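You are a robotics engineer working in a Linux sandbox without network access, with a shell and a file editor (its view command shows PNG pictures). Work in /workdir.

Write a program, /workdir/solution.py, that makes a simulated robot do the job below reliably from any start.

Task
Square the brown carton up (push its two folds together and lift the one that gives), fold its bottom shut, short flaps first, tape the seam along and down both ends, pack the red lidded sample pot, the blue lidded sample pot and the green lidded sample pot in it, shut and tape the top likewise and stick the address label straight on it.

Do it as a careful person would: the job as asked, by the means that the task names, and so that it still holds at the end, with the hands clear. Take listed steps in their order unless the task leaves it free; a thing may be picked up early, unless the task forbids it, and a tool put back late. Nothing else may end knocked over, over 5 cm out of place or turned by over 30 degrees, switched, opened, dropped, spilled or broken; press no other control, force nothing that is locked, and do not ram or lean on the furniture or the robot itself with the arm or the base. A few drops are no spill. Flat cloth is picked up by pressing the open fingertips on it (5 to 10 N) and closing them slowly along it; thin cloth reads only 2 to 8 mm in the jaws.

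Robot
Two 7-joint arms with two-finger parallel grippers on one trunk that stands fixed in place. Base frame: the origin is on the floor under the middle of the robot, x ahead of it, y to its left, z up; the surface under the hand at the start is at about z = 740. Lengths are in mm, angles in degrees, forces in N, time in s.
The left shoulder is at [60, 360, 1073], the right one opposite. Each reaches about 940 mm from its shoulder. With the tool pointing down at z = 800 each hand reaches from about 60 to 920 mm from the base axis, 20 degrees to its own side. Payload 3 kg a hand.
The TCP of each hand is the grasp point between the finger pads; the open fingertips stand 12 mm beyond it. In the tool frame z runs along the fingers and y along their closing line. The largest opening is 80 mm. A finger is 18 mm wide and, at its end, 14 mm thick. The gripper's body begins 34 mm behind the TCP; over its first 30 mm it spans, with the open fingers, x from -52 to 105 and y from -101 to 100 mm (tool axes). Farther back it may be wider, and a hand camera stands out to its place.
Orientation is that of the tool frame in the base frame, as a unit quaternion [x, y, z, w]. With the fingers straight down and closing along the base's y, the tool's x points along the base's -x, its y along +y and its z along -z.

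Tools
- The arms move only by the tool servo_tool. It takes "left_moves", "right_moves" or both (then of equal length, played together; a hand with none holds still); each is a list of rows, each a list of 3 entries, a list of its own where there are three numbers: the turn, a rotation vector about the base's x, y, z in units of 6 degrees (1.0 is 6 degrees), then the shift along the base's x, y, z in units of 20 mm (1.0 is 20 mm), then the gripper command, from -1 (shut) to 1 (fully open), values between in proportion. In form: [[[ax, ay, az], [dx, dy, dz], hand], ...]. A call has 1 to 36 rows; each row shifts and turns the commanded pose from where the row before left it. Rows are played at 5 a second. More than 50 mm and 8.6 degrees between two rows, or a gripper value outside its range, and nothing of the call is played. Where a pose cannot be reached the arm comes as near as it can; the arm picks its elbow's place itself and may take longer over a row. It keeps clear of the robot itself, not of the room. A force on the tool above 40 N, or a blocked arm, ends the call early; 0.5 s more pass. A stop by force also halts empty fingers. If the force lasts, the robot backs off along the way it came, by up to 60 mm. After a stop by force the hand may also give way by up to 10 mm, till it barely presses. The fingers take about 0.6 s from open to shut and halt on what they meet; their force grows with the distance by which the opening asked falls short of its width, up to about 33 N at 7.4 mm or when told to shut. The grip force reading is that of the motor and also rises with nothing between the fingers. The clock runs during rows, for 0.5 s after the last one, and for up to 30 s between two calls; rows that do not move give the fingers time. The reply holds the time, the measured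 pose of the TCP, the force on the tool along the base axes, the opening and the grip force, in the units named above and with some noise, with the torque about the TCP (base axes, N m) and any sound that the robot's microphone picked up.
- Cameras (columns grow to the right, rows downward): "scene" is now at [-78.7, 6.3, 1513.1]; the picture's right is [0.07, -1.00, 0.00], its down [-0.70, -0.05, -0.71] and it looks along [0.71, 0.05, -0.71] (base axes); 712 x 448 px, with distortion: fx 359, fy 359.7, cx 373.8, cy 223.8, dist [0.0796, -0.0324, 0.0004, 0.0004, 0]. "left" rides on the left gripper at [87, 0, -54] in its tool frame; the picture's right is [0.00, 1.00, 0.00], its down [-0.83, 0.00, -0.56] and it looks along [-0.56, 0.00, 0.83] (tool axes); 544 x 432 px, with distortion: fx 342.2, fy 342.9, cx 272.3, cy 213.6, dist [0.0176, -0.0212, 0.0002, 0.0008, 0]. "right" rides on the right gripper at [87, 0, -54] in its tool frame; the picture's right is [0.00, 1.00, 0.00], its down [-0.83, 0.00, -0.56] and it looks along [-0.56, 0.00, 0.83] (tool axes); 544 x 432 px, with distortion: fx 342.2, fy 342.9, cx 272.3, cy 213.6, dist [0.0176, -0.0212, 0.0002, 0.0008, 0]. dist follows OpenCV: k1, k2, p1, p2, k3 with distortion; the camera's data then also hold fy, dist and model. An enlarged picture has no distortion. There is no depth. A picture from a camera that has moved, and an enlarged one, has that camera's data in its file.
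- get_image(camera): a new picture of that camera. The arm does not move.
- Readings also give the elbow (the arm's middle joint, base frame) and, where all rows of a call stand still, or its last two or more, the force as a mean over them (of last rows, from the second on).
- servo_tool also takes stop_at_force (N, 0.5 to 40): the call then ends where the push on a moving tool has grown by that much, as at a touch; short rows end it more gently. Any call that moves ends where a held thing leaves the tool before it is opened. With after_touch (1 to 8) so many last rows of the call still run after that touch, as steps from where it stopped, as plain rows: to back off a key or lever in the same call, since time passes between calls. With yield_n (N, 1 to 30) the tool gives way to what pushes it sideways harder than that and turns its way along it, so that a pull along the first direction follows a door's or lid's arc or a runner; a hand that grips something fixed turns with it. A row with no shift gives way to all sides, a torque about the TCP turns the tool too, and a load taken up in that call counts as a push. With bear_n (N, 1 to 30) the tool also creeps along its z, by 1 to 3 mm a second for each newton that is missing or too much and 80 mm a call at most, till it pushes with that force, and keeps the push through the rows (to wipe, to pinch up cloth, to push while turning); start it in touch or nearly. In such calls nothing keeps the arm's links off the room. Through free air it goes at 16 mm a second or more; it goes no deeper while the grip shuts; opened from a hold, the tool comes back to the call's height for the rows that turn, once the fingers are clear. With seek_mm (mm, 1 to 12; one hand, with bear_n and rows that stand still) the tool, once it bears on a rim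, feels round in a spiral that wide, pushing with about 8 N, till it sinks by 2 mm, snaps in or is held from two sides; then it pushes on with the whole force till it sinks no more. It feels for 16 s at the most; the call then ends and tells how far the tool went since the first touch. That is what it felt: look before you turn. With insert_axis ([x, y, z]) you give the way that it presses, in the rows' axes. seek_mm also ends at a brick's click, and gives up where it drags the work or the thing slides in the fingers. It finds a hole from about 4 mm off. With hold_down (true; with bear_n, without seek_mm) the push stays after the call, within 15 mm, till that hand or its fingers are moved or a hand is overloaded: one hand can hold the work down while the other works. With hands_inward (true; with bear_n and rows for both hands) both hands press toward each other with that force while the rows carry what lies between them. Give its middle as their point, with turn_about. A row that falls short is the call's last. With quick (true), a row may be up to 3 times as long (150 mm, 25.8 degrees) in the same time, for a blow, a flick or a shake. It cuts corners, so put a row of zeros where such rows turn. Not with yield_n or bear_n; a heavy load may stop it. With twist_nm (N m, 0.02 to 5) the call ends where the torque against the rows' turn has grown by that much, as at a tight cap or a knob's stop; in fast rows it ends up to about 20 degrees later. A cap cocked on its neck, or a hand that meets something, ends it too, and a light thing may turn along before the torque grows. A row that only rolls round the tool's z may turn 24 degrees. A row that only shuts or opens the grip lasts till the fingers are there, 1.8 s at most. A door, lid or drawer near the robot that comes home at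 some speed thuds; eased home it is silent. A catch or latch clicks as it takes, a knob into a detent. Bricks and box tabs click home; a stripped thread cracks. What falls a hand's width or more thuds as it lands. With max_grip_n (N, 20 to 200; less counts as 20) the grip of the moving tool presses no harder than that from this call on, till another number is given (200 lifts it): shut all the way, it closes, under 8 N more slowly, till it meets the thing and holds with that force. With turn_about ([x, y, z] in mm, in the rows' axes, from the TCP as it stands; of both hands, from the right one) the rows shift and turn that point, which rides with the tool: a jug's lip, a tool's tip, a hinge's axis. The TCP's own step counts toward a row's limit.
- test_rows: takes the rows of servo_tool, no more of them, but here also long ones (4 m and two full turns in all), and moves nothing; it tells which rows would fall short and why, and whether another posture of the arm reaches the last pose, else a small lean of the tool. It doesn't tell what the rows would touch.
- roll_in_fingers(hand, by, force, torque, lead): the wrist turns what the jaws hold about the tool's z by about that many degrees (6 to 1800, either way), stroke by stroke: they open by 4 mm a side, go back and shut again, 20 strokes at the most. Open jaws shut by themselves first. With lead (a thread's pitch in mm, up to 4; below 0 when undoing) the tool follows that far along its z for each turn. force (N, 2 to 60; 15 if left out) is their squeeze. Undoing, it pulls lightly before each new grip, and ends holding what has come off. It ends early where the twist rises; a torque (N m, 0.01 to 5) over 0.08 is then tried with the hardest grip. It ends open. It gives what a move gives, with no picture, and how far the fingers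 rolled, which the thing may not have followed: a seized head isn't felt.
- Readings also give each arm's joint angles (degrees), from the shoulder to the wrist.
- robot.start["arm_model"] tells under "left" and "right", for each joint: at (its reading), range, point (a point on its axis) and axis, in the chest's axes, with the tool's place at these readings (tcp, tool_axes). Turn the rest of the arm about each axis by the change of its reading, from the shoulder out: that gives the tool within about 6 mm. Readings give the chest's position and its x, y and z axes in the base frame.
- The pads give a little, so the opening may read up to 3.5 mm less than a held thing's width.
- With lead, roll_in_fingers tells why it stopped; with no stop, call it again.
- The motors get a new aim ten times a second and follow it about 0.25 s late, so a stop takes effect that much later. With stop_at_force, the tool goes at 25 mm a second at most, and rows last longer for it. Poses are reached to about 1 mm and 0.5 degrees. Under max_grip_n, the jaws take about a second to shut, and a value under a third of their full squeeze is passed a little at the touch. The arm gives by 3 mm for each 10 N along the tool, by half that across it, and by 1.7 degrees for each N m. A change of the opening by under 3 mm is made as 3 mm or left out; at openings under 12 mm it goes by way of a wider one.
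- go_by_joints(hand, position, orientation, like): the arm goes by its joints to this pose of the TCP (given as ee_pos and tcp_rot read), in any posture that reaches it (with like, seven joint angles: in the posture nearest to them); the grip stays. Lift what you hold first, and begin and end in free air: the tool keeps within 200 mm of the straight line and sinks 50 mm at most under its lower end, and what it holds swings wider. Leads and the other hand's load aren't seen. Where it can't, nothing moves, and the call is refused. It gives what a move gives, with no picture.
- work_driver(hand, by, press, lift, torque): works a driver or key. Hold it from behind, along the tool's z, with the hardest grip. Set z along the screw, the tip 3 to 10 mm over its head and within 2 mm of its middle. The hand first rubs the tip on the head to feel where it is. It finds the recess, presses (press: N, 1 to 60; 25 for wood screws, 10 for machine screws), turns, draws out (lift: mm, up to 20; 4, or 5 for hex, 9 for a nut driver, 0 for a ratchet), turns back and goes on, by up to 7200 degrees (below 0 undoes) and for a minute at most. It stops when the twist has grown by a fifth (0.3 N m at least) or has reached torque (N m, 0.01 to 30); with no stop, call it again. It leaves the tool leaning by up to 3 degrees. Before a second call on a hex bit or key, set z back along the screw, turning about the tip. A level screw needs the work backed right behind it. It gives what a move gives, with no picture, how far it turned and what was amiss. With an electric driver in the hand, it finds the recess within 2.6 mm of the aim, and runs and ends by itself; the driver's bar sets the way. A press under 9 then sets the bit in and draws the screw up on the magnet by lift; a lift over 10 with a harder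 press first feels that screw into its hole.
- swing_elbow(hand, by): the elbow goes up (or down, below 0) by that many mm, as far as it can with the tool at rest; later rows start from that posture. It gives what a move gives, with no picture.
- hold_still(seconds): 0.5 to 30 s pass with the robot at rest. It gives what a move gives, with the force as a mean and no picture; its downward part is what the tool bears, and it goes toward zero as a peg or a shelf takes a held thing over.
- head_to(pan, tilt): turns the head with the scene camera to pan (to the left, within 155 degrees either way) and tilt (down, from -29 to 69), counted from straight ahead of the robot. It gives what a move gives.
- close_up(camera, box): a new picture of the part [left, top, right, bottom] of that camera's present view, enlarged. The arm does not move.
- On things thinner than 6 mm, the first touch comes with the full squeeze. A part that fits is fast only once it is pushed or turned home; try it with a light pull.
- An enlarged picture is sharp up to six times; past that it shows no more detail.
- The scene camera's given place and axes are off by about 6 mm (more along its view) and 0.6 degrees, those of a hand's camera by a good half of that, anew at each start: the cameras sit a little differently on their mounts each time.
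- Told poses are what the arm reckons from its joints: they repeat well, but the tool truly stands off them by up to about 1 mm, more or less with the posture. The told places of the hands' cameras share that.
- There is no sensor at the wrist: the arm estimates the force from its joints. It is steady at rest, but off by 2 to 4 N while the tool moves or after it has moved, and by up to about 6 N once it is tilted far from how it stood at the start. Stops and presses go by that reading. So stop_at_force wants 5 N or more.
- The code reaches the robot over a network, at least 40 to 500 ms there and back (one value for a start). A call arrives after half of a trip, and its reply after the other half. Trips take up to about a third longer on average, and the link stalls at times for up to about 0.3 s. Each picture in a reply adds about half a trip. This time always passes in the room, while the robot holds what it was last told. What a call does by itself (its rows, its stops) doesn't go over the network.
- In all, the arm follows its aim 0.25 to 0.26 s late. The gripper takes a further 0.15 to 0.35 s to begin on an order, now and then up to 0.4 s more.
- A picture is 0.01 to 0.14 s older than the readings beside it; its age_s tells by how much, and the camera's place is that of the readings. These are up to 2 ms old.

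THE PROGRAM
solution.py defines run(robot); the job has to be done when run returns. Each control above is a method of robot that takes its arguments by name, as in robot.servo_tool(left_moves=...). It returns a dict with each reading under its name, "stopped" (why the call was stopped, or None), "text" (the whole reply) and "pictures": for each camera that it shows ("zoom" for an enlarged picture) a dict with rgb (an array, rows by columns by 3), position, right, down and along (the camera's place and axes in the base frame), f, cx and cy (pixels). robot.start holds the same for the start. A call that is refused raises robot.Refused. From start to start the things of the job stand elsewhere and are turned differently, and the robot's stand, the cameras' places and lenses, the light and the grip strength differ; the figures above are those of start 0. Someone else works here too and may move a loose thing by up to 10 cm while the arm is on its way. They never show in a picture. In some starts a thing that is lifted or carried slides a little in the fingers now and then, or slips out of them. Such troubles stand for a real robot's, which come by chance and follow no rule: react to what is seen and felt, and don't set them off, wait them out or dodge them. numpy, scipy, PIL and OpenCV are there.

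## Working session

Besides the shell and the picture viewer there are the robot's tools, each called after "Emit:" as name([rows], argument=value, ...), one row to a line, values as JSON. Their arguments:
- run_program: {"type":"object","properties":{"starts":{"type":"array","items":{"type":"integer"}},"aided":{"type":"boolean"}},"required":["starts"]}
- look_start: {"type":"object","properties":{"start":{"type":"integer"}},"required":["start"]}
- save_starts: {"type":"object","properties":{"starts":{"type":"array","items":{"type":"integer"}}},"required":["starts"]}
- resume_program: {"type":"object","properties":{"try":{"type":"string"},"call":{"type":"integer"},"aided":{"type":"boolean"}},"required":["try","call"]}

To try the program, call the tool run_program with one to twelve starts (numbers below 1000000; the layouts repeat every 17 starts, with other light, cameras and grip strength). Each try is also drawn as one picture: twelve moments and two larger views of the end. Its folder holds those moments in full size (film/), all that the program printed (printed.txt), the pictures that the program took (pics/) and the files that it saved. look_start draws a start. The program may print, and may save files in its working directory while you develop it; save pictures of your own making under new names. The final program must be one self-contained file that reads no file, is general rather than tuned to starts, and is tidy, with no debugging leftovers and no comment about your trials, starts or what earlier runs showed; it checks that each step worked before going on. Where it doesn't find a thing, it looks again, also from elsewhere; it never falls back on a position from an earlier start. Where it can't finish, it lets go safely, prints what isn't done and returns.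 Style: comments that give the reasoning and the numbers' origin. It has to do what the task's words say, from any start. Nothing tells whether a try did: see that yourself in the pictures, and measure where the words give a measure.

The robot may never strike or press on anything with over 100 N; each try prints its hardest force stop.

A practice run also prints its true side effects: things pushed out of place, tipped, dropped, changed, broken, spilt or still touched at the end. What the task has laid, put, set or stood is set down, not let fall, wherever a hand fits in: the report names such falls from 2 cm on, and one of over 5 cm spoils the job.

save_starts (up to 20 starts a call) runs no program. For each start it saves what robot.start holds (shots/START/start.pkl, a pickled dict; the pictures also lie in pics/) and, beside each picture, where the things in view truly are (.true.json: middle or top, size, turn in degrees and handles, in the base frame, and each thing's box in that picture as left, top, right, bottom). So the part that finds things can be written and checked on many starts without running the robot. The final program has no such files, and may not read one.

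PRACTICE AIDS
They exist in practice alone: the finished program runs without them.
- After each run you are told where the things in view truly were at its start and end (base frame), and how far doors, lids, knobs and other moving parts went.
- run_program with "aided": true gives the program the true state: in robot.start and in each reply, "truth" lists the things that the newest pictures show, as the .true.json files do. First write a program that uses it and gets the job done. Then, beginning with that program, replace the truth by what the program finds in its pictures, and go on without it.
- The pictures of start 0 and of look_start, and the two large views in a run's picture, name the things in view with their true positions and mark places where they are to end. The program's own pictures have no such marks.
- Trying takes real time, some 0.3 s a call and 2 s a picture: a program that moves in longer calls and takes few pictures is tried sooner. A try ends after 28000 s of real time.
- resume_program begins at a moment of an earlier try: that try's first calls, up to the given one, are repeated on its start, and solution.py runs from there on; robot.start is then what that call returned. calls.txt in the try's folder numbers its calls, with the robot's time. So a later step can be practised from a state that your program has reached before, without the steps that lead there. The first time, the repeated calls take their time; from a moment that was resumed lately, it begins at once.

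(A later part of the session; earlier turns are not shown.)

```bash
cd /workdir && sed -n 1,420p src/c_job.py
```

```text
# --------------------------------------------------------------------------------------------- job

PARK = {'left': Pose(vec(560, 380, 1080), DOWN, 80.0), 'right': Pose(vec(560, -330, 1080), DOWN, 80.0)}

# Where the work is done, ahead of the robot: near enough for the gun to reach round the far end, and so
# near the table's edge that the hands stay clear of the leaflet behind and can get low at the near end.
SQUARING_X, STATION_X, FINAL_X = 575.0, 605.0, 660.0

# Places (x, y) in the carton, then heading and tilt of the pot as it is set down and the lean of the
# fingers on it: chosen so that the wide gripper clears the walls, the open flaps and the earlier pots.
POT_SLOTS = {'red': (42, -38, -17.5, -22, 20), 'blue': (51, 17, 33, -20.5, 16), 'green': (-48, 0, -28, 17, 19)}
CARTON_FLOOR = TABLE + 7.5

# The gun is held near its centre of mass, 58 mm ahead of the middle of its handle.
GUN_GRIP = 58.0
ROLLER = vec(234.8 - GUN_GRIP, -33.1, 2.5)        # from there, in the gun's axes

ALL_SHUT = dict.fromkeys(FLAPS, SHUT)


def view_pose(target, heading, tilt, distance):
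    """The pose whose camera looks at the target along a heading, tilt degrees off the vertical. The part
    of the picture that the fingers leave free is centred 27 degrees off the tool's axis."""
    R = rot(Z, heading) @ rot(Y, 27 - tilt) @ DOWN
    return Pose(target - R @ (CAMERA_AT + distance * vec(-sind(27), 0, cosd(27))), R, 80.0)


class Job:
    """Every step starts from what was last seen and ends with a check, so a failed one can be done again."""

    def __init__(self, robot):
        self.arms = Arms(robot)
        self.eyes = Eyes(self.arms)
        self.carton = self.expected = self.board = self.feeder = None
        self.loose = {}             # the gun and the pots that are not packed yet, by name
        self.station = None         # where the squared carton is worked on
        self.release = None         # how to put down what the hands carry just now

    def plan(self):
        return [('find the things', self.survey),
                ('square the carton', self.square),
                ('stand the carton bottom up', self.stand_up),
                ('fold the short bottom flaps', self.fold_bottom_ends),
                ('turn the seam toward the robot', self.turn_lengthwise),
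                ('shut and tape the bottom', self.seal),
                ('turn the carton over', self.turn_over),
                ('open the top flaps', self.splay),
                ('pack the pots', self.pack),
                ('fold the short top flaps', self.fold_top_ends),
                ('shut and tape the top', self.seal),
                ('stick the label on', self.stick_label),
                ('push the carton back from the edge', self.push_back)]

    def attempt(self, step, tries=3):
        for left in reversed(range(tries)):
            try:
                return step()
            except (Failed, self.arms.robot.Refused) as trouble:
                self.let_go()
                require(left, trouble)
                print(f'Trying again: {trouble}.')
                if self.station:
                    self.look(self.expected)

    def let_go(self):
        """Puts down what is carried and takes both hands clear."""
        release, self.release = self.release, None
        if release:
            release()
        self.park()

    # ---- getting about and looking

    def park(self, *hands):
        """Takes hands up and out to their own sides, and only there turns them back."""
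        arms, hands = self.arms, hands or tuple(SIDE)
        paths = {}
        for hand in hands:
            p = arms.aim[hand].p
            up = vec(min(p[0], 720), p[1] + 30 * SIDE[hand], max(p[2], 1050))
            out = vec(PARK[hand].p[0], (up[1] + PARK[hand].p[1]) / 2, max(up[2], 1080))
            paths[hand] = [Pose(up), Pose(out), PARK[hand]]
        arms.move(**paths)
        for hand in hands:
            arms.unwind(hand, 30)

    def look(self, expected, hands=tuple(SIDE), flaps=()):
        """Finds the carton, either as expected or still as it was, and the named flaps at any angle."""
        eyes, target, views = self.eyes, expected.middle(), []
        self.expected = expected
        for heading, tilt in ((55, 40), (105, 38), (75, 50)):
            self.arms.move(**{hand: view_pose(target, -heading * SIDE[hand], tilt, 410) for hand in hands})
            views += eyes.take(hands, None if views else target)
            if len(views) < 3:      # one hand has to look from two sides to tell a shift from a shear
                continue
            guesses = [expected, self.carton]
            if expected.rests_on == 'side':     # the folds may have sprung back to any angle
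                guesses += [replace(expected, shear=shear) for shear in (8.0, 16.0, 25.0, 45.0, 57.0, 70.0)]
            carton = eyes.find(guesses, views) or eyes.find(guesses, views, 144, 48)
            if carton:
                if carton.rests_on in CREASE_Z:
                    carton = replace(carton, **{name: flap_angle(carton, name, views) for name in flaps})
                (self.carton,), _ = eyes.refine([carton], views, learn=len(hands) == 2)
                for hand in hands if len(hands) == 2 else ():
                    self.arms.unwind(hand, 90)
                return self.carton
        raise Failed('the carton is not to be seen')

    def others(self, thing):
        return [solid for other in (self.carton, *self.loose.values()) if other.name != thing.name
                for solid in other.solids()]

    def seek(self, thing, hand):
        """Finds a thing that is not where it was: it may have been moved by 100 mm, or have dropped."""
        target = thing.frame(BOARD_TOP + 30).origin
        self.park(hand)
        for heading, tilt in ((0, 15), (60, 25), (-40, 25)):
            self.arms.move(**{hand: view_pose(target, -heading * SIDE[hand], tilt, 400)})
            seen = self.eyes.find([thing], self.eyes.take([hand], target, 300), 168, 48, self.others(thing))
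            if seen:
                return seen if isinstance(seen, Feeder) else replace(seen, foot=BOARD_TOP if self.board.bears(seen) else TABLE)
        raise Failed(f'the {thing.name} is not to be seen')

    def approach(self, hand, thing, poses):
        """Takes the hand along poses(thing) and looks from each, since someone may move the thing while
        the arm is on its way. It is measured from all but the last, which is too near to show it whole."""
        for _ in range(4):
            *far, _ = poses(thing)
            for stage in range(len(far)):
                self.arms.move(**{hand: poses(thing)[stage]})
                seen = self.eyes.find([thing], self.eyes.take([hand]), fixed=self.others(thing))
                if not seen:
                    break
                thing = seen
            else:
                self.arms.move(**{hand: poses(thing)[-1]}, step=25)
                if self.eyes.still_there(thing, self.eyes.take([hand]), self.others(thing)):
                    return thing
            thing = self.seek(thing, hand)
        raise Failed(f'the {thing.name} does not stay in its place')

    def pick(self, name, grip_of, width, lift):
        """Lifts the gun or a pot with the right hand, again if it slips out. Returns the grip's pose."""
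        arms = self.arms
        for _ in range(4):
            thing = self.loose[name] = self.approach(
                'right', self.loose[name], lambda thing: [shifted(grip_of(thing), up * Z) for up in (130, 38)])
            grip = grip_of(thing)
            if not arms.move(right=grip, step=5, stop_at_force=15, may_stop=True):
                arms.move(right=Pose(gap=0))
                if abs(arms.gap('right') - width) < 3:
                    arms.move(right=Pose(grip.p + lift * Z), step=20, may_stop=True)
                    if abs(arms.gap('right') - width) < 3:
                        return grip
            print(f'Trying again: the {name} is not in the hand.')
            arms.move(right=Pose(gap=grip.gap))
            arms.move(right=Pose(grip.p + lift * Z))
        raise Failed(f'the {name} cannot be picked up')

    def put_back(self, grip, lift):
        """Sets what the right hand carries down where it was taken, by touch."""
        arms, held = self.arms, grip._replace(gap=None)
        self.release = None
        if arms.gap('right') > 10:      # else it has slipped out on the way
            arms.move(right=[shifted(held, lift * Z), shifted(held, 30 * Z)])
            arms.move(right=shifted(held, -5 * Z), step=4, stop_at_force=6, may_stop=True)
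            arms.move(right=Pose(gap=grip.gap))
            arms.move(right=shifted(grip, 150 * Z), step=20)

    def top_frame(self):
        """Level with the upper long creases, x ahead and y to the left along the carton's sides."""
        carton = self.carton
        return Frame((carton.x, carton.y, CREASE_Z[carton.rests_on]), nearest(carton.yaw, 0, 90))

    def survey(self):
        """Finds everything on the table. Fitting the large things to views from many sides also tells how
        the cameras sit on their mounts, which the small things and all later looks depend on."""
        arms, eyes = self.arms, self.eyes
        table, reach = vec(700, 0, TABLE + 20), (204, 564)

        def everywhere(guess, views):
            seen = eyes.find([guess], views, reach, 54)
            require(seen, f'the {guess.name} is not to be seen')
            return seen

        arms.call('head_to', pan=0, tilt=45)
        self.park()
        if self.carton:     # a second try: from elsewhere
            arms.move(**{hand: view_pose(table + side * 280 * Y, -30 * side, 25, 420) for hand, side in SIDE.items()})
        self.carton = Carton(*table[:2], -90, 'side', FLAT)
        overview = eyes.take(SIDE, table, 480)
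        large = [search(guess, overview, reach, 54)[0] for guess in (self.carton, Board(*table[:2]), Feeder(*table[:2]))]
        large, _ = eyes.refine(large, overview, blurs=(8, 8, 6, 6, 4, 4, 3, 3))
        middle, views = large[0].middle(), list(overview)
        middle[:2] = np.clip(middle[:2], (550, -150), (780, 200))
        for heading, tilt, distance, aside in ((0, 27, 330, 150), (50, 40, 420, 0), (95, 35, 380, 0)):
            arms.move(**{hand: view_pose(middle + side * aside * Y, -heading * side, tilt, distance)
                         for hand, side in SIDE.items()})
            views += eyes.take(SIDE)
        views += eyes.take((), middle)
        blurs = (8, 6, 5, 4, 3, 3, 2, 2, 1.5, 1.5, 1, 1, 1)
        large, shares = eyes.refine(large, views, blurs=blurs)
        for thing, share in zip(large, shares):
            require(share > 0.25, f'the {thing.name} is not to be seen')
        (self.carton, self.board, self.feeder), _ = eyes.refine(large, views, blurs=blurs, learn=True)
        for guess in (Gun(*table[:2]), *(Pot(*table[:2], colour=colour) for colour in POT_SLOTS)):
            self.loose[guess.name] = everywhere(guess, overview)
        # The station leaves the open flaps room beside the board. If that puts it far to the left, the
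        # carton is turned toward the right shoulder, so that the gun still reaches its far end.
        y = self.board_edge() + 190
        self.station = Thing(STATION_X, y, -np.clip((y + 30) / 10, 0, 12))
        self.expected = self.carton

    def board_edge(self):
        """The y of the board's left edge, beside the place of work."""
        board = self.board
        return board.y + 115 / cosd(board.yaw) + (SQUARING_X - board.x) * np.tan(np.radians(board.yaw))

    # ---- squaring

    def square(self):
        if self.carton.shear < 25:
            self.slide_flat()
            self.push_folds()
            require(self.carton.shear > 25, 'the carton stayed flat')
        if self.carton.shear < 70:
            self.overfold()
            require(self.carton.shear > 70, 'the carton sprang back')

    def slide_flat(self):
        """Drags the flat carton straight, with just a finger's room between its right fold and the board."""
        arms, start = self.arms, self.carton
        goal = replace(start, x=SQUARING_X, y=self.board_edge() + 29 + FLAT_RIGHT, yaw=-90.0, shear=FLAT)

        def press(side, part, height):
            # The two layers are 7 and 8 mm thick under the hands, so a height of 4 presses with about 8 N.
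            x, y, yaw = (getattr(start, name) * (1 - part) + getattr(goal, name) * part for name in ('x', 'y', 'yaw'))
            along = -60 if side > 0 else 200
            return Frame((x, y, TABLE), yaw).tips((along, 0, height + (side < 0)), down(side * X), 0)

        arms.both(press, [(0, 200), (0, 25)])
        arms.both(press, [(0, 4)], step=5)
        require(self.eyes.still_there(start, self.eyes.take(SIDE, start.middle())), 'the carton was moved')
        arms.both(press, [(1, 4)], step=8, turn=2)
        arms.both(press, [(1, 40), (1, 250)])
        require(self.look(goal).apart(goal) < 15, 'the carton did not slide to its place')

    def push_folds(self):
        """Pushes the two folds together and lifts the right one, which gives, along its arc. The left fold
        lies on the table; it follows to the right, which keeps the rising wall's hands off the feeder."""
        arms, frame = self.arms, self.carton.frame()
        near, gap, first, top = -28, 16, max(self.carton.shear, FLAT), 84

        def slide(angle):
            return np.interp(angle, [max(first, 20), 55, top], [0, 36, 50])

        def force(angle):
            # Only friction lifts the fold: it needs a hard push at first and less as the walls gain leverage.
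            return np.interp(angle, [6, 11, 20, 32, 47], [33, 28, 20, 13, 5])

        def squeeze(angle):
            return force(angle) / 2.4 + slack       # the arms give by about 2.4 N a millimetre

        def left(angle, off=0.0, up=0.0):
            lean = np.interp(angle, [45, top], [0, 28])
            # The fingertips stay 3 mm clear of the table as they slide: in touch with it they can jam.
            rise = 2 * FINGER * sind(lean)
            x = FLAT_LEFT + squeeze(angle) + slide(angle) - CARD * sind(angle) + rise / np.tan(np.radians(angle))
            z = np.interp(angle, [11, 25], [2, 3]) + rise
            return frame.tips((x - off, near, z + up), rot(Y, -lean) @ down(-X), gap, x=-FINGER)

        def right(angle, off=0.0, up=0.0):
            x = FLAT_RIGHT - squeeze(angle) + slide(angle) + WIDTH * (cosd(angle) - 1) + CARD * sind(angle)
            z = 1.7 + WIDTH * (sind(angle) - sind(FLAT))
            return frame.tips((x + off, near, z + up), down(-X), gap, x=FINGER)

        def push():
            return (arms.force('right') - arms.force('left')) @ frame.R[:, 0] / 2

        def sweep(angles, loose=False):
            ways = [(a, (squeeze(a) + 3) * loose) for a in angles]
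            arms.move(left=[left(*way) for way in ways], right=[right(*way) for way in ways])

        slack = -force(first) / 2.4 - 6
        arms.move(left=[left(first, 0, 250), left(first, 0, 20)], right=[right(first, 0, 250), right(first, 0, 20)])
        arms.move(left=left(first), right=right(first), step=5)
        self.release = lambda: sweep(steps(arms.reached('right', right, first, top), first, 3), loose=True)
        free, slack = push(), -3.0
        for _ in range(3):
            arms.move(left=left(first), right=right(first), step=3)
            missing = force(first) - (push() - free)
            if missing < 1.5:
                break
            slack += min(missing / 2.4, 4)
        self.expected = replace(self.carton, y=self.carton.y - 20, shear=12.0)
        sweep([a for a in np.r_[steps(FLAT, 11, 0.7), steps(11, 41, 2.5)[1:]] if a > first])
        require(push() - free < 17, 'the carton stayed flat')
        self.expected = replace(self.carton, y=self.carton.y - 46, shear=34.0)
        sweep(steps(41, top, 3)[1:])
        self.release = None
        # The stiff folds spring back to about a third of the way; the right hand lets them down gently.
        arms.move(right=[right(a, slide(top) - slide(a) + (top - a) * 0.15) for a in steps(top - 4, 34, 4)])
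        arms.move(left=left(top, 2, 15), right=right(34, 50, 25), step=10)
        arms.move(left=left(top, 2, 250), right=right(34, 50, 180))
        self.look(self.expected)

    def overfold(self):
        """Folds the carton well past square, so that it springs back to square. The right hand holds its
        raised corner between both fingers and presses it down, so the carton shears instead of tipping."""
        arms, frame, rest = self.arms, self.carton.frame(), self.carton.shear
        firm_at, top = 85, 136
        travel = max(0, self.carton.y - self.board_edge() - 154)      # to the right, for room to fold over

        def slide(angle):
            return np.interp(angle, [rest, max(66, rest + 5)], [0, travel]) - LENGTH / 2

        def backstop(angle, off=0.0, up=0.0):
            lean = np.interp(angle, [40, 72], [0, 35])
            z = np.interp(angle, [40, 72], [4, 16]) + 2 * FINGER * sind(lean)
            x = slide(angle) + (z - CARD) / np.tan(np.radians(angle)) - CARD / sind(angle) + 1.5
            x -= off + 1.2 * max(0, angle - 87)
            return frame.tips((x, -28, z + up), rot(Y, -lean) @ down(-X), 16, x=-FINGER)

        def corner(angle, press, off=0.0):
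            # One fingertip lies on the upper wall and the other 25 mm down the side wall.
            tilt = np.degrees(np.arcsin((CARD + 25 * sind(angle) + CARD * cosd(angle)) / 80))
            x = LENGTH + WIDTH * cosd(angle) + CARD * sind(angle)
            z = CARD + WIDTH * sind(angle) - CARD * cosd(angle)
            x -= min(25 * cosd(angle), 25 * sind(angle) * np.tan(np.radians(tilt))) + 4
            z -= 25 * sind(angle) + press
            return frame.tips((x + slide(angle) + off, 0, z), rot(Y, tilt) @ down(-Y), 80, y=-40)

        def press(angle):
            return np.interp(angle, [94, 108, 125], [depth, 0.7 * depth, 3])

        def let_back():
            # The folds spring back by about 50 degrees from wherever they were bent to.
            reached = arms.reached('right', lambda angle: corner(angle, 0), rest, top)
            back = max(rest, reached - 46)
            arms.move(right=[corner(a, 0, slide(reached) - slide(a)) for a in steps(reached, back, 3.5)])
            arms.nudge('right', frame.R @ vec(15, 0, 30), step=8)
            arms.nudge('right', frame.R @ vec(65, 0, 100))

        arms.move(left=backstop(rest, 12, 250), right=corner(rest, -150, 12))
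        arms.move(left=backstop(rest, 12, 40), right=corner(rest, -40, 12))
        arms.move(left=backstop(rest, 12), right=corner(rest, -3, 12), step=12)
        self.expected = replace(self.carton, y=self.carton.y - travel + 6, shear=80.0)
        self.release = let_back
        free, depth = arms.force('right')[2], 5.0
        angles = steps(rest, firm_at, 3)
        arms.move(left=[backstop(a) for a in angles],
                  right=[corner(a, np.interp(a, [60, firm_at], [-4, 0])) for a in angles])
        for _ in range(3):      # 22 N on top gives the table enough grip once the left hand has to leave
            arms.move(right=corner(firm_at, depth), step=1.5)
            missing = 22 - (arms.force('right')[2] - free)
            if missing < 2.5:
                break
            depth += min(missing / 2.6, 5)
        angles = steps(firm_at, 100, 1.5)
        arms.move(left=[backstop(a) for a in angles], right=[corner(a, press(a)) for a in angles])
        arms.move(left=[backstop(100, 25, 10), backstop(100, 50, 260)], step=20)
        arms.move(right=[corner(a, press(a)) for a in steps(100, top, 2)])
        self.release = None
        let_back()
        self.look(self.expected)

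    # ---- turning the carton about

    def tumble(self, start, goal, half, offset, pitch, lift, sag=0.0):
        """Clamps the carton between both hands and sets it down a quarter turn forward. Start and goal are
        (x, y, z, yaw) of its middle; the fingertips press half mm from there, at offset (x, z)."""
        arms = self.arms

        def clamp(side, part, out, up=0.0, across=0.0):
            x, y, _, yaw = vec(*start) * (1 - part) + vec(*goal) * part
            z = np.interp(part, [0, .15, .4, .7, 1], [start[2], start[2] + 50, lift, lift, goal[2] + 25])
            pitched = rot(Y, np.interp(part, [.08, .92], [0, 90]))
            at = pitched @ vec(offset[0], 0, offset[1]) + vec(0, side * (half + out) + across, up)
            R = pitched @ rot(Y, pitch) @ leaning(side, 50, -side * Y)
            return Frame((x, y, z), yaw).tips(at, R, 50, x=FINGER)

        def set_down():
            drop = max(arms.aim['left'].p[2] - TABLE - 60, 0)
            arms.move(**{hand: shifted(arms.aim[hand], -drop * Z) for hand in SIDE}, stop_at_force=8, may_stop=True)
            arms.move(**{hand: shifted(arms.aim[hand], side * 25 * Y) for hand, side in SIDE.items()}, step=8)

        arms.both(clamp, [(0, 70, 170, sag), (0, 35, 60, sag)])
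        arms.both(clamp, [(0, 15, 0, sag)], step=20)
        arms.both(clamp, [(0, -4)], step=4)         # about 8 N a side
        self.release = set_down
        arms.both(clamp, [(part, -4) for part in steps(0, 1, 1 / 24)[1:]])
        arms.both(clamp, [(1, -4, -25), (1, 10, -25)], step=5)
        self.release = None
        arms.both(clamp, [(1, 20, 40), (1, 70, 160)])

    def stand_up(self):
        carton, station = self.carton, self.station
        if carton.rests_on == 'side':
            self.expected = Carton(station.x, station.y, 90.0, 'flaps')
            # What is left of the shear has moved the upper walls aside; the clamp pushes them back.
            self.tumble((carton.x, carton.y, TABLE + WIDTH / 2 + CARD, carton.yaw + 90),
                        (station.x, station.y, TABLE + FLAP + LONG_CREASE, 0),
                        LENGTH / 2 + CARD, (0, 20), -45, 905, sag=-90 / np.tan(np.radians(carton.shear)))
            require(self.look(self.expected).rests_on == 'flaps', 'the carton did not stand up')

    def turn_lengthwise(self):
        """Turns the carton on the table by a standing long flap."""
        arms, station = self.arms, self.station
        start = vec(self.carton.x, self.carton.y, nearest(self.carton.yaw - 90, 45, 180))
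        goal = vec(station.x, station.y, station.yaw + 90)

        def hold(part, gap, up=0.0):
            x, y, yaw = start * (1 - part) + goal * part
            return Frame((x, y, CREASE_Z['flaps']), yaw).tips((-HALF_W, 0, 45 + up), down(Y), gap)

        self.expected = replace(self.carton, x=station.x, y=station.y, yaw=station.yaw,
                                shear=self.carton.shear, far=SHUT, near=SHUT, left=0.0, right=0.0)
        self.park('left')
        arms.move(right=[hold(0, 40, 110), hold(0, 40, 40)])
```

```bash
cd /workdir && sed -n 420,812p src/c_job.py
```

```text
        arms.move(right=[hold(0, 40, 110), hold(0, 40, 40)])
        arms.move(right=hold(0, 40), step=15)
        self.release = lambda: arms.move(right=Pose(gap=40))
        arms.move(right=Pose(gap=0))
        arms.move(right=[hold(part, 0) for part in steps(0, 1, 0.05)])
        self.release = None
        arms.move(right=Pose(gap=40))
        arms.move(right=hold(1, 40, 90), step=20)
        require(self.look(self.expected).apart(station) < 20, 'the carton did not turn')

    def turn_over(self):
        station, half = self.station, WIDTH / 2 + CARD
        end_z = TABLE + LENGTH / 2 + CARD
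        if self.carton.rests_on == 'flaps':
            carton = self.carton
            self.expected = Carton(station.x + 45, station.y, 0.0, 'end', **ALL_SHUT)
            self.tumble((carton.x, carton.y, CREASE_Z['flaps'] - LONG_CREASE, carton.yaw),
                        (station.x + 45, station.y, end_z, 0), half, (0, 0), -45, 925)
            self.look(self.expected)
        if self.carton.rests_on == 'end':
            carton = self.carton
            self.expected = Carton(station.x, station.y, station.yaw, 'bottom')
            self.tumble((carton.x, carton.y, end_z, carton.yaw),
                        (station.x, station.y, CREASE_Z['bottom'] - LONG_CREASE, station.yaw), half, (-30, 35), -55, 925)
            self.look(self.expected)
        require(self.carton.rests_on == 'bottom', 'the carton did not turn over')

    # ---- flaps

    def fold_bottom_ends(self):
        """Folds both short flaps in and on into the empty carton, so far that they spring back to level.
        The carton stands crosswise: each hand pushes with its inner finger."""
        arms, frame = self.arms, self.top_frame()
        crease = SHORT_CREASE - LONG_CREASE

        def pose(side, inward, z):
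            return frame.tips((-8, side * (HALF_L - inward), crease + z), DOWN, 80)

        arms.both(pose, [(-110, 140), (-75, 45)])
        arms.both(pose, [(41 * sind(a) - 55, 41 * cosd(a) + 1) for a in steps(0, 88, 8)])
        arms.both(pose, [(-14, -22), (-24, -41), (-38, -42)], step=5)
        arms.both(pose, [(-24, -41), (-14, -22), (-16, 10), (-25, 95)], step=12)
        arms.both(pose, [(-70, 150)])
        carton = self.look(replace(self.carton, far=SHUT, near=SHUT), flaps=('far', 'near'))
        require(min(carton.far, carton.near) > 70, 'a short flap stayed up')
        self.carton = replace(carton, far=SHUT, near=SHUT)

    @staticmethod
    def end_pose(frame, side, length, z, gap, lean):
        """The left hand at the far end or the right one at the near end, its inner pad at that length."""
        return frame.tips((side * (length + gap / 2), 0, z), leaning(side, lean, -side * Y), gap)

    def splay(self):
        """Bends all four top flaps far outward, so that they stay out of the gripper's way. Opposite flaps
        are pushed together, which keeps the light carton in its place."""
        arms, frame = self.arms, self.top_frame()
        crease = SHORT_CREASE - LONG_CREASE

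        def long(side, angle, off=0.0, up=0.0):
            y = HALF_W + 52 * sind(angle) - CARD / 2 * cosd(angle)
            z = 52 * cosd(angle) + CARD / 2 * sind(angle)
            corner = np.interp(angle, [125, 155], [-FINGER, FINGER])
            return frame.tips((0, side * (y + off), z + up), leaning(side, 50, -side * Y), 50, x=corner)

        def short(side, length, z):
            return self.end_pose(frame, side, length, z + FINGER * sind(20), 44, 20)

        self.expected = replace(self.carton, far=-54.0, near=-54.0, left=-64.0, right=-64.0)
        arms.both(long, [(0, 60, 110), (0, 20, 70), (0, -18, 30)])
        arms.both(long, [(0, -20, 0)], step=10)
        arms.both(long, steps(0, 126, 6))
        arms.both(long, list(steps(120, 40, 10)) + [(30, 30, 50)])
        arms.both(short, [(93, 150), (93, 85)])
        arms.both(short, [(93, 36)], step=12)
        arms.both(short, [(HALF_L + 38 * sind(a) - CARD / 2 * cosd(a), crease + 38 * cosd(a) + CARD / 2 * sind(a))
                          for a in steps(0, 90, 9)])
        arms.both(short, [(139, -16)], step=5)
        arms.both(short, [(139, 0), (130, 35), (115, 130)], step=15)
        self.park()
        carton = self.look(self.expected, flaps=FLAPS)
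        require(max(getattr(carton, name) for name in FLAPS) < -40, 'a top flap stayed up')

    def fold_top_ends(self):
        """Brings the short flaps up by their rims and folds them in, as deep as the pots allow."""
        arms, frame = self.arms, self.top_frame()
        crease, start = SHORT_CREASE - LONG_CREASE, min(self.carton.far, self.carton.near, 0)

        def pose(side, length, z, lean=12):
            # The jaws open as the flap folds, which keeps the two grippers' bodies apart.
            gap = np.clip(2 * (102 - length), 0, 80)
            return self.end_pose(frame, side, length + THICK, z + FINGER * sind(lean), gap, lean)

        def rim(side, angle, off=0.0, up=0.0):
            return pose(side, HALF_L - FLAP * sind(angle) + 3 + off, crease + FLAP * cosd(angle) - 15 + up,
                        np.interp(angle, [-50, 0], [28, 15]))

        self.expected = replace(self.carton, far=69.0, near=69.0)
        arms.move(**{hand: shifted(rim(side, start, -20, 130), side * 130 * Y) for hand, side in SIDE.items()})
        arms.both(rim, [(start, -10, 90), (start, 8, 35)])
        arms.both(rim, [(start, 8)], step=15)
        arms.both(rim, steps(start, 0, 5))
        arms.both(pose, [(HALF_L - 40 * sind(a), crease + np.interp(a, [0, 45], [54, 40]) * cosd(a) + 1)
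                         for a in steps(0, 88, 6)])
        arms.both(pose, [(62, crease - 27)], step=5)
        arms.both(pose, [(62, 10), (62, 110)], step=12)
        self.park()
        carton = self.look(self.expected, flaps=('far', 'near'))
        require(min(carton.far, carton.near) > 50, 'a short flap stayed up')

    def long_flap(self, side, angle, along, off=0.0, up=0.0):
        """The pose that holds a long flap at an angle. A flap that leans out is pushed by its rim. From
        upright on, the fingertips roll on one spot of its face, since sliding would drag the carton."""
        lean = np.interp(angle, [-25, 20, 70], [0, 40, 50])
        on_rim = np.interp(angle, [-20, 0], [1, 0])
        corner = np.interp(angle + lean, [85, 95], [-FINGER, FINGER])
        reach = np.interp(angle, [-20, 0, 20], [FLAP, 56, 51 - corner])
        y = HALF_W - reach * sind(angle) + CARD / 2 * cosd(angle)
        z = reach * cosd(angle) + CARD / 2 * sind(angle) - 15 * on_rim
        return self.top_frame().tips((along, side * (y + off), z + up), leaning(side, lean, side * Y), 36, x=corner)

    def shut_together(self):
        """Folds both long flaps at once near the far end, where a short flap lies under the fingers."""
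        arms, start = self.arms, min(self.carton.left, self.carton.right)

        def pose(side, angle, off=0.0, up=0.0):
            return self.long_flap(side, angle, 62, off, up)

        arms.both(pose, [(start, 70, 130), (start, 30, 30)])
        arms.both(pose, [(start, 15 * cosd(start), 15 * sind(start))], step=15)
        arms.both(pose, steps(start, SHUT, 5))
        arms.move(right=pose(-1, SHUT, 0, -5), left=pose(1, SHUT), step=5)
        return 62

    def shut_in_turn(self):
        """The short top flaps spring half open: the right hand keeps both down till the left flap covers them."""
        arms, frame, left = self.arms, self.top_frame(), self.carton.left

        def keep(z, y=-48):
            return frame.tips((0, y, z + SHORT_CREASE - LONG_CREASE + CARD / 2), leaning(-1, 12, -Y), 80, x=FINGER)

        def flap(side, angle, off=0.0, up=0.0):
            return self.long_flap(side, angle, -30 if side > 0 else 62, off, up)

        arms.move(left=flap(1, left, 50, 190), right=keep(200, -130))
        arms.move(left=flap(1, left, 10, 40), right=keep(60))
        arms.move(left=flap(1, left, 10), right=keep(-4), step=6)
        arms.move(left=[flap(1, a) for a in steps(left, SHUT, 5)] + [flap(1, SHUT, 0, -6)])
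        arms.move(right=[keep(30, -58), keep(120, -110)], step=20)
        carton = self.look(replace(self.carton, far=SHUT, near=SHUT, left=SHUT), ['right'], ['right'])
        arms.move(right=[flap(-1, carton.right, 30, 150), flap(-1, carton.right, 10, 50)])
        arms.move(right=flap(-1, carton.right, 10), step=15)
        arms.move(right=[flap(-1, a) for a in steps(carton.right, SHUT, 5)] + [flap(-1, SHUT, 0, -5)])
        return -30

    def hold_seam(self, along):
        """The left hand leaves its flap and takes over both at the near end, which frees the right hand."""
        arms = self.arms

        def pose(y, z, gap):
            return self.top_frame().tips((-70, y, z + CARD / 2), rot(Y, -30) @ DOWN, gap, x=FINGER)

        arms.move(left=[self.long_flap(1, a, along) for a in (70, 50, 30)] + [self.long_flap(1, 20, along, 40, 70)])
        self.look(replace(self.carton, **{**ALL_SHUT, 'left': 40.0}), ['left'], ['left'])
        arms.move(left=[shifted(pose(150, 190, 80), 30 * X), pose(35, 110, 80)])
        arms.move(left=pose(35, 58, 80), step=20)
        arms.move(left=[pose(5, 38, 80), pose(0, 22, 60), pose(0, 5, 50), pose(0, -8, 50)], step=6)
        arms.move(right=self.long_flap(-1, SHUT, 62, 40, 60), step=15)
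        arms.nudge('right', vec(-30, -80, 80))
        carton = self.look(replace(self.carton, **ALL_SHUT), ['right'], ['left', 'right'])
        require(min(carton.left, carton.right) > 70, 'a long flap stayed open')

    def hold_side(self):
        """The left hand moves out of the gun's way, onto the left flap beside the tape."""
        arms, frame, start = self.arms, self.top_frame(), self.arms.aim['left']

        def pose(off, z):
            return frame.tips((0, 52 + off, z + CARD / 2), leaning(1, 45, Y), 80, x=FINGER)

        arms.move(left=shifted(start, 40 * Z), step=10)
        arms.move(left=[shifted(start, vec(0, 160, 80)), pose(70, 50), pose(0, 12)])
        arms.move(left=pose(0, -8), step=6)

    # ---- tape

    def seal(self):
        self.hold_seam(self.shut_in_turn() if self.carton.right < -20 else self.shut_together())
        self.tape()
        carton = self.look(replace(self.carton, **ALL_SHUT), flaps=('left', 'right'))
        require(min(carton.left, carton.right) > 70, 'the tape does not hold the flaps')
        self.carton = replace(carton, **ALL_SHUT)

    def tape(self):
        """Fetches the gun, tapes the seam while the left hand holds the carton, and puts the gun back."""
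        arms, frame = self.arms, self.top_frame()

        def grip_of(gun):
            rest = gun.frame(gun.foot + HANDLE_HEIGHT - 2)
            return Pose(rest.point(GUN_GRIP, 0, 0), rest.R @ DOWN, 44)

        def pose(x, z, lean):
            """The roller's axle at x and z from the middle of the seam, the handle leaning toward the robot."""
            gun = frame.R @ rot(-Y, lean) @ np.column_stack([-Z, X, -Y])
            return held.correct(Pose(frame.point(x, 0, z + CARD / 2) - gun @ ROLLER, gun @ DOWN))

        def return_gun():
            # The left hand holds on till the gun is down, in case the tape still joins it to the carton.
            x, y, z = arms.aim['right'].p
            arms.move(right=[Pose(vec(x, y, max(z, aside.p[2]))), Pose(vec(min(x, 620), y - 130, aside.p[2]))])
            self.put_back(held.correct(grip), 250)
            arms.nudge('left', vec(0, 20, 40), step=15)
            self.park()

        hold = arms.aim['left']
        self.park('right')
        grip = self.pick('tape gun', grip_of, 21.8, 170)
        held = Held(0, 0, 0, self.loose['tape gun'], grip)
        aside = shifted(pose(115, 40, -10), -130 * Y)
        self.release = return_gun
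        self.snap('gun lifted')
        arms.move(right=[Pose(vec(650, grip.p[1] + 60, aside.p[2])), aside])
        self.snap('gun aside')
        # Upright beside the carton, it shows the scene camera whether it has slid in the fingers.
        seen = self.eyes.in_hand(replace(held, hand=aside), self.eyes.take((), aside.p, 260))
        require(seen, 'the tape gun sits badly in the hand')
        held = seen
        arms.move(left=hold, right=pose(115, 40, -10))
        arms.nudge('left', -np.clip((16 - arms.force('left')[2]) / 2.1, 0, 4) * Z)
        require(arms.force('left')[2] > 10, 'the left hand does not hold the carton against the pull of the tape')
        whole = self.lay_strip(pose, 0, self.hold_side) or self.lay_strip(pose, 2)
        self.snap('gun end')
        self.release = None
        return_gun()
        require(whole, 'the tape does not run from wall to wall in one piece')

    def lay_strip(self, pose, harder, halfway=lambda: None):
        """Rolls one strip up the far wall, along the seam and down the near wall, and pulls it off there.
        Returns whether it was heard to run off the roll (a rip every 30 mm) on all three and to part only then.

        The roller touches a wall with its axle at x = 116 and the top at z = 12.5. Across the gun, wrist and
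        jaws give by about 1.5 mm a newton, along it by 0.5, so these figures press the tape on with about 7 N.
        The tails stop short of the walls' middle, which leaves room for those of the other seam."""
        arms, tail = self.arms, -47

        def roll(*points, step=5):
            arms.sounds.clear()
            arms.move(right=[pose(*point) for point in points], step=step, turn=4)
            return set(arms.sounds)

        for x in (106 - harder, 102 - harder, 98 - harder):
            roll((126, 30, -15), (126, tail, -15), step=20)
            free = arms.torque('right')[1]
            heard = [roll((x, tail, -15), (x, -12, -15), (125, -8, -15))]
            if 'rip' in heard[0]:
                break
        require('rip' in heard[0], 'the tape does not take on the far wall')
        # The jaws cannot force the roller over an edge, so it goes round through the air and draws the tape
        # after it. Held back at the far edge it would twist the wrist by -0.8 N m, against +0.4 on the top.
        heard.append(roll((124, 10, -15), (113, 19, -15), (101, 19, -15), (99, 9, -15), (85, 9, -15)))
        require(arms.torque('right')[1] > free - 0.2, 'the tape gun is caught at the far edge')
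        heard[1] |= roll((30, 9, -10))
        self.snap('gun mid')
        halfway()
        heard[1] |= roll((-50, 9, 0), (-90, 9, 0), (-100, 10, 0))
        # The roller lays no tape if the gun stands more than about 38 degrees off square to the wall.
        heard[1] |= roll((-112, 13, 0), (-122, 6, 20), (-124, -10, 62), (-112, -10, 64))
        heard.append(roll((-108 + harder, -20, 64), (-107 + harder, tail - 1, 64)))
        roll((-130, tail, 50), (-150, -10, 20), (-140, 50, 0), (-110, 70, 0), step=10)
        return all(sounds == {'rip'} for sounds in heard)

    def snap(self, kind):
        pass

    # ---- pots

    def pack(self):
        self.park()
        for colour in POT_SLOTS:
            if f'{colour} pot' in self.loose:
                self.pack_pot(colour)
        self.park('right')
        carton = self.look(self.carton)
        views = self.eyes.take(SIDE)
        for colour in POT_SLOTS:
            pot = Pot(carton.x, carton.y, colour=colour, foot=CARTON_FLOOR)
            require(self.eyes.find([pot], views, 90, fixed=carton.solids()), f'the {colour} pot is not in the carton')

    def pack_pot(self, colour):
        """Takes a pot by its lid with leaning fingers and lowers it in tilted, till its foot is 7 mm over the
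        floor: the gripper is too wide to go deeper into the carton."""
        arms, frame, name = self.arms, self.top_frame(), f'{colour} pot'
        x, y, heading, tilt, lean = POT_SLOTS[colour]
        height, drop, carry = POT_HEIGHT + TIP - 10.5, 7, 980        # the tips reach 10.5 mm down the lid
        R = leaning(1, lean, -Y)

        def grip_of(pot):
            """Turned as little as lets the open fingers down beside the pot without touching other things."""
            at = pot.frame(pot.foot + height).origin
            tips = np.array(list(product((-13, 0, 13), (-47, -30, 30, 47), [TIP])))
            turns = sorted(range(-75, 76, 15), key=abs)
            blocked = [hidden(at + tips @ (rot(Z, turn) @ R).T, at + 9999 * Z, self.others(pot)).sum() for turn in turns]
            return Pose(at, rot(Z, turns[np.argmin(blocked)]) @ R, 58)

        arms.move(right=Pose(vec(*grip_of(self.loose[name]).p[:2], carry + 20), R))
        grip = self.pick(name, grip_of, 47, carry - BOARD_TOP - height)
        self.release = lambda: (arms.move(right=Pose(vec(*arms.aim['right'].p[:2], carry))), self.put_back(grip, 190))
        tilted = rot(Z, heading) @ rot(Y, tilt)
        foot = vec(x, y, drop + POT_RADIUS * abs(sind(tilt)))
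        foot += rot(Z, heading) @ X * np.sign(tilt) * POT_RADIUS * (1 - cosd(tilt))
        at = frame.point(*(foot + tilted @ Z * height)) + (CARTON_FLOOR - frame.origin[2]) * Z
        arms.move(right=[Pose(vec(*at[:2], carry), frame.R @ rot(Z, heading) @ R), Pose(R=frame.R @ tilted @ R)])
        self.snap('pot held')
        arms.move(right=Pose(at + 25 * Z), step=20)
        arms.move(right=Pose(at), step=5)
        self.release = None
        arms.move(right=Pose(gap=60))
        del self.loose[name]
        arms.move(right=Pose(vec(*at[:2], carry + 10)), step=20)

    # ---- label

    def stick_label(self):
        """Pinches the label's free end, peels it up and lays it along the top, far end first. It is dabbed
        down, since wiping would drag the carton."""
        arms, top = self.arms, self.top_frame()
        across = 30

        def pinch(frame, x, y, z, pitch, gap):
            return frame.tips((x - LABEL_LENGTH / 2 + 13, y, z), rot(Y, pitch - 90) @ down(Y), gap)

        def poses(feeder):
            frame = feeder.frame(FEEDER_TOP)
            return [view_pose(frame.origin, feeder.yaw, 12, 300), view_pose(frame.origin, feeder.yaw, 12, 190),
                    [pinch(frame, -60, 0, 130, 55, 50), pinch(frame, -45, 0, 25, 32, 50)]]

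        def lay(x, z, gap=0):
            return held.correct(pinch(top, x, across, z, 45, gap))

        def dab(x, y, z):
            return top.tips((x, y, z + CARD / 2), rot(Z, 40) @ leaning(-1, 30, -Y), 0, x=FINGER)

        self.park()
        self.feeder = self.approach('left', self.feeder, poses)
        feeder = self.feeder.frame(FEEDER_TOP)
        arms.move(left=[pinch(feeder, -25, 0, 11, 32, 50), pinch(feeder, 0, 0, 11, 32, 50)], step=10)
        arms.move(left=Pose(gap=0))
        arms.move(left=pinch(feeder, 4, 0, 35, 32, 0), step=5)
        arms.move(left=pinch(feeder, 10, 0, 130, 32, 0), step=15)
        # In the fingers it points along them and droops by about 7 degrees.
        held = Held(0, 0, 0, self.feeder.label(), pinch(feeder, 0, 0, 0, -7, 0))
        arms.move(left=lay(8, 120), right=view_pose(top.point(-10, across, 80), 150, 35, 260), step=25)
        held = self.eyes.in_hand(replace(held, hand=arms.aim['left']), self.eyes.take(['right']))
        require(held, 'the label is not in the hand')
        arms.move(left=lay(8, 70), right=dab(80, -110, 120), step=15)
        arms.move(left=[lay(8, 36), lay(4, 25), lay(1, 19)], step=5)
        arms.move(right=dab(38, 12, 25), step=25)
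        arms.move(right=dab(38, 12, -4), step=5)
        arms.move(left=[lay(0, 20, 10)] * 3 + [lay(-16, 22, 10), lay(-30, 30, 10)], step=4)
        arms.move(left=lay(-60, 90, 10), step=20)
        self.park('left')
        arms.move(right=dab(38, 12, 12), step=8)
        arms.move(right=[dab(x, across, z) for x in (38, 12, -12, -38) for z in (12, -4, -4, -4, 12)], step=6)
        arms.move(right=dab(0, -60, 100))
        carton = self.look(self.carton)
        guess = Label(carton.x, carton.y, carton.yaw, CREASE_Z['bottom'] + CARD / 2)
        label = self.eyes.find([guess], self.eyes.take(SIDE), 60, 30)
        require(label, 'the label is not on the carton')
        print(f'The label lies {abs(label.yaw - carton.yaw):.0f} degrees off the line of the carton.')

    def push_back(self):
        """The carton's near end juts over the table's edge; two fingers on its top slide it back."""
        arms, top, by = self.arms, self.top_frame(), FINAL_X - self.carton.x

        def pose(x, z):
            return shifted(top.tips((0, 0, z + CARD / 2), DOWN, 80), x * X)

        self.park('left')
        arms.move(right=[pose(0, 100), pose(0, 15)])
        arms.move(right=[pose(0, -3), pose(by, -3), pose(by, 15)], step=6)
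        self.park()
        require(self.look(replace(self.carton, x=FINAL_X)).x > FINAL_X - 20, 'the carton did not slide')
        self.park()


def run(robot):
    job = Job(robot)
    plan = job.plan()
    for index, (_, step) in enumerate(plan):
        try:
            job.attempt(step)
        except (Failed, robot.Refused) as trouble:
            print(f'Stopped, as {trouble}. Not done: {"; ".join(name for name, _ in plan[index:])}.')
            return
    print('Done.')
```

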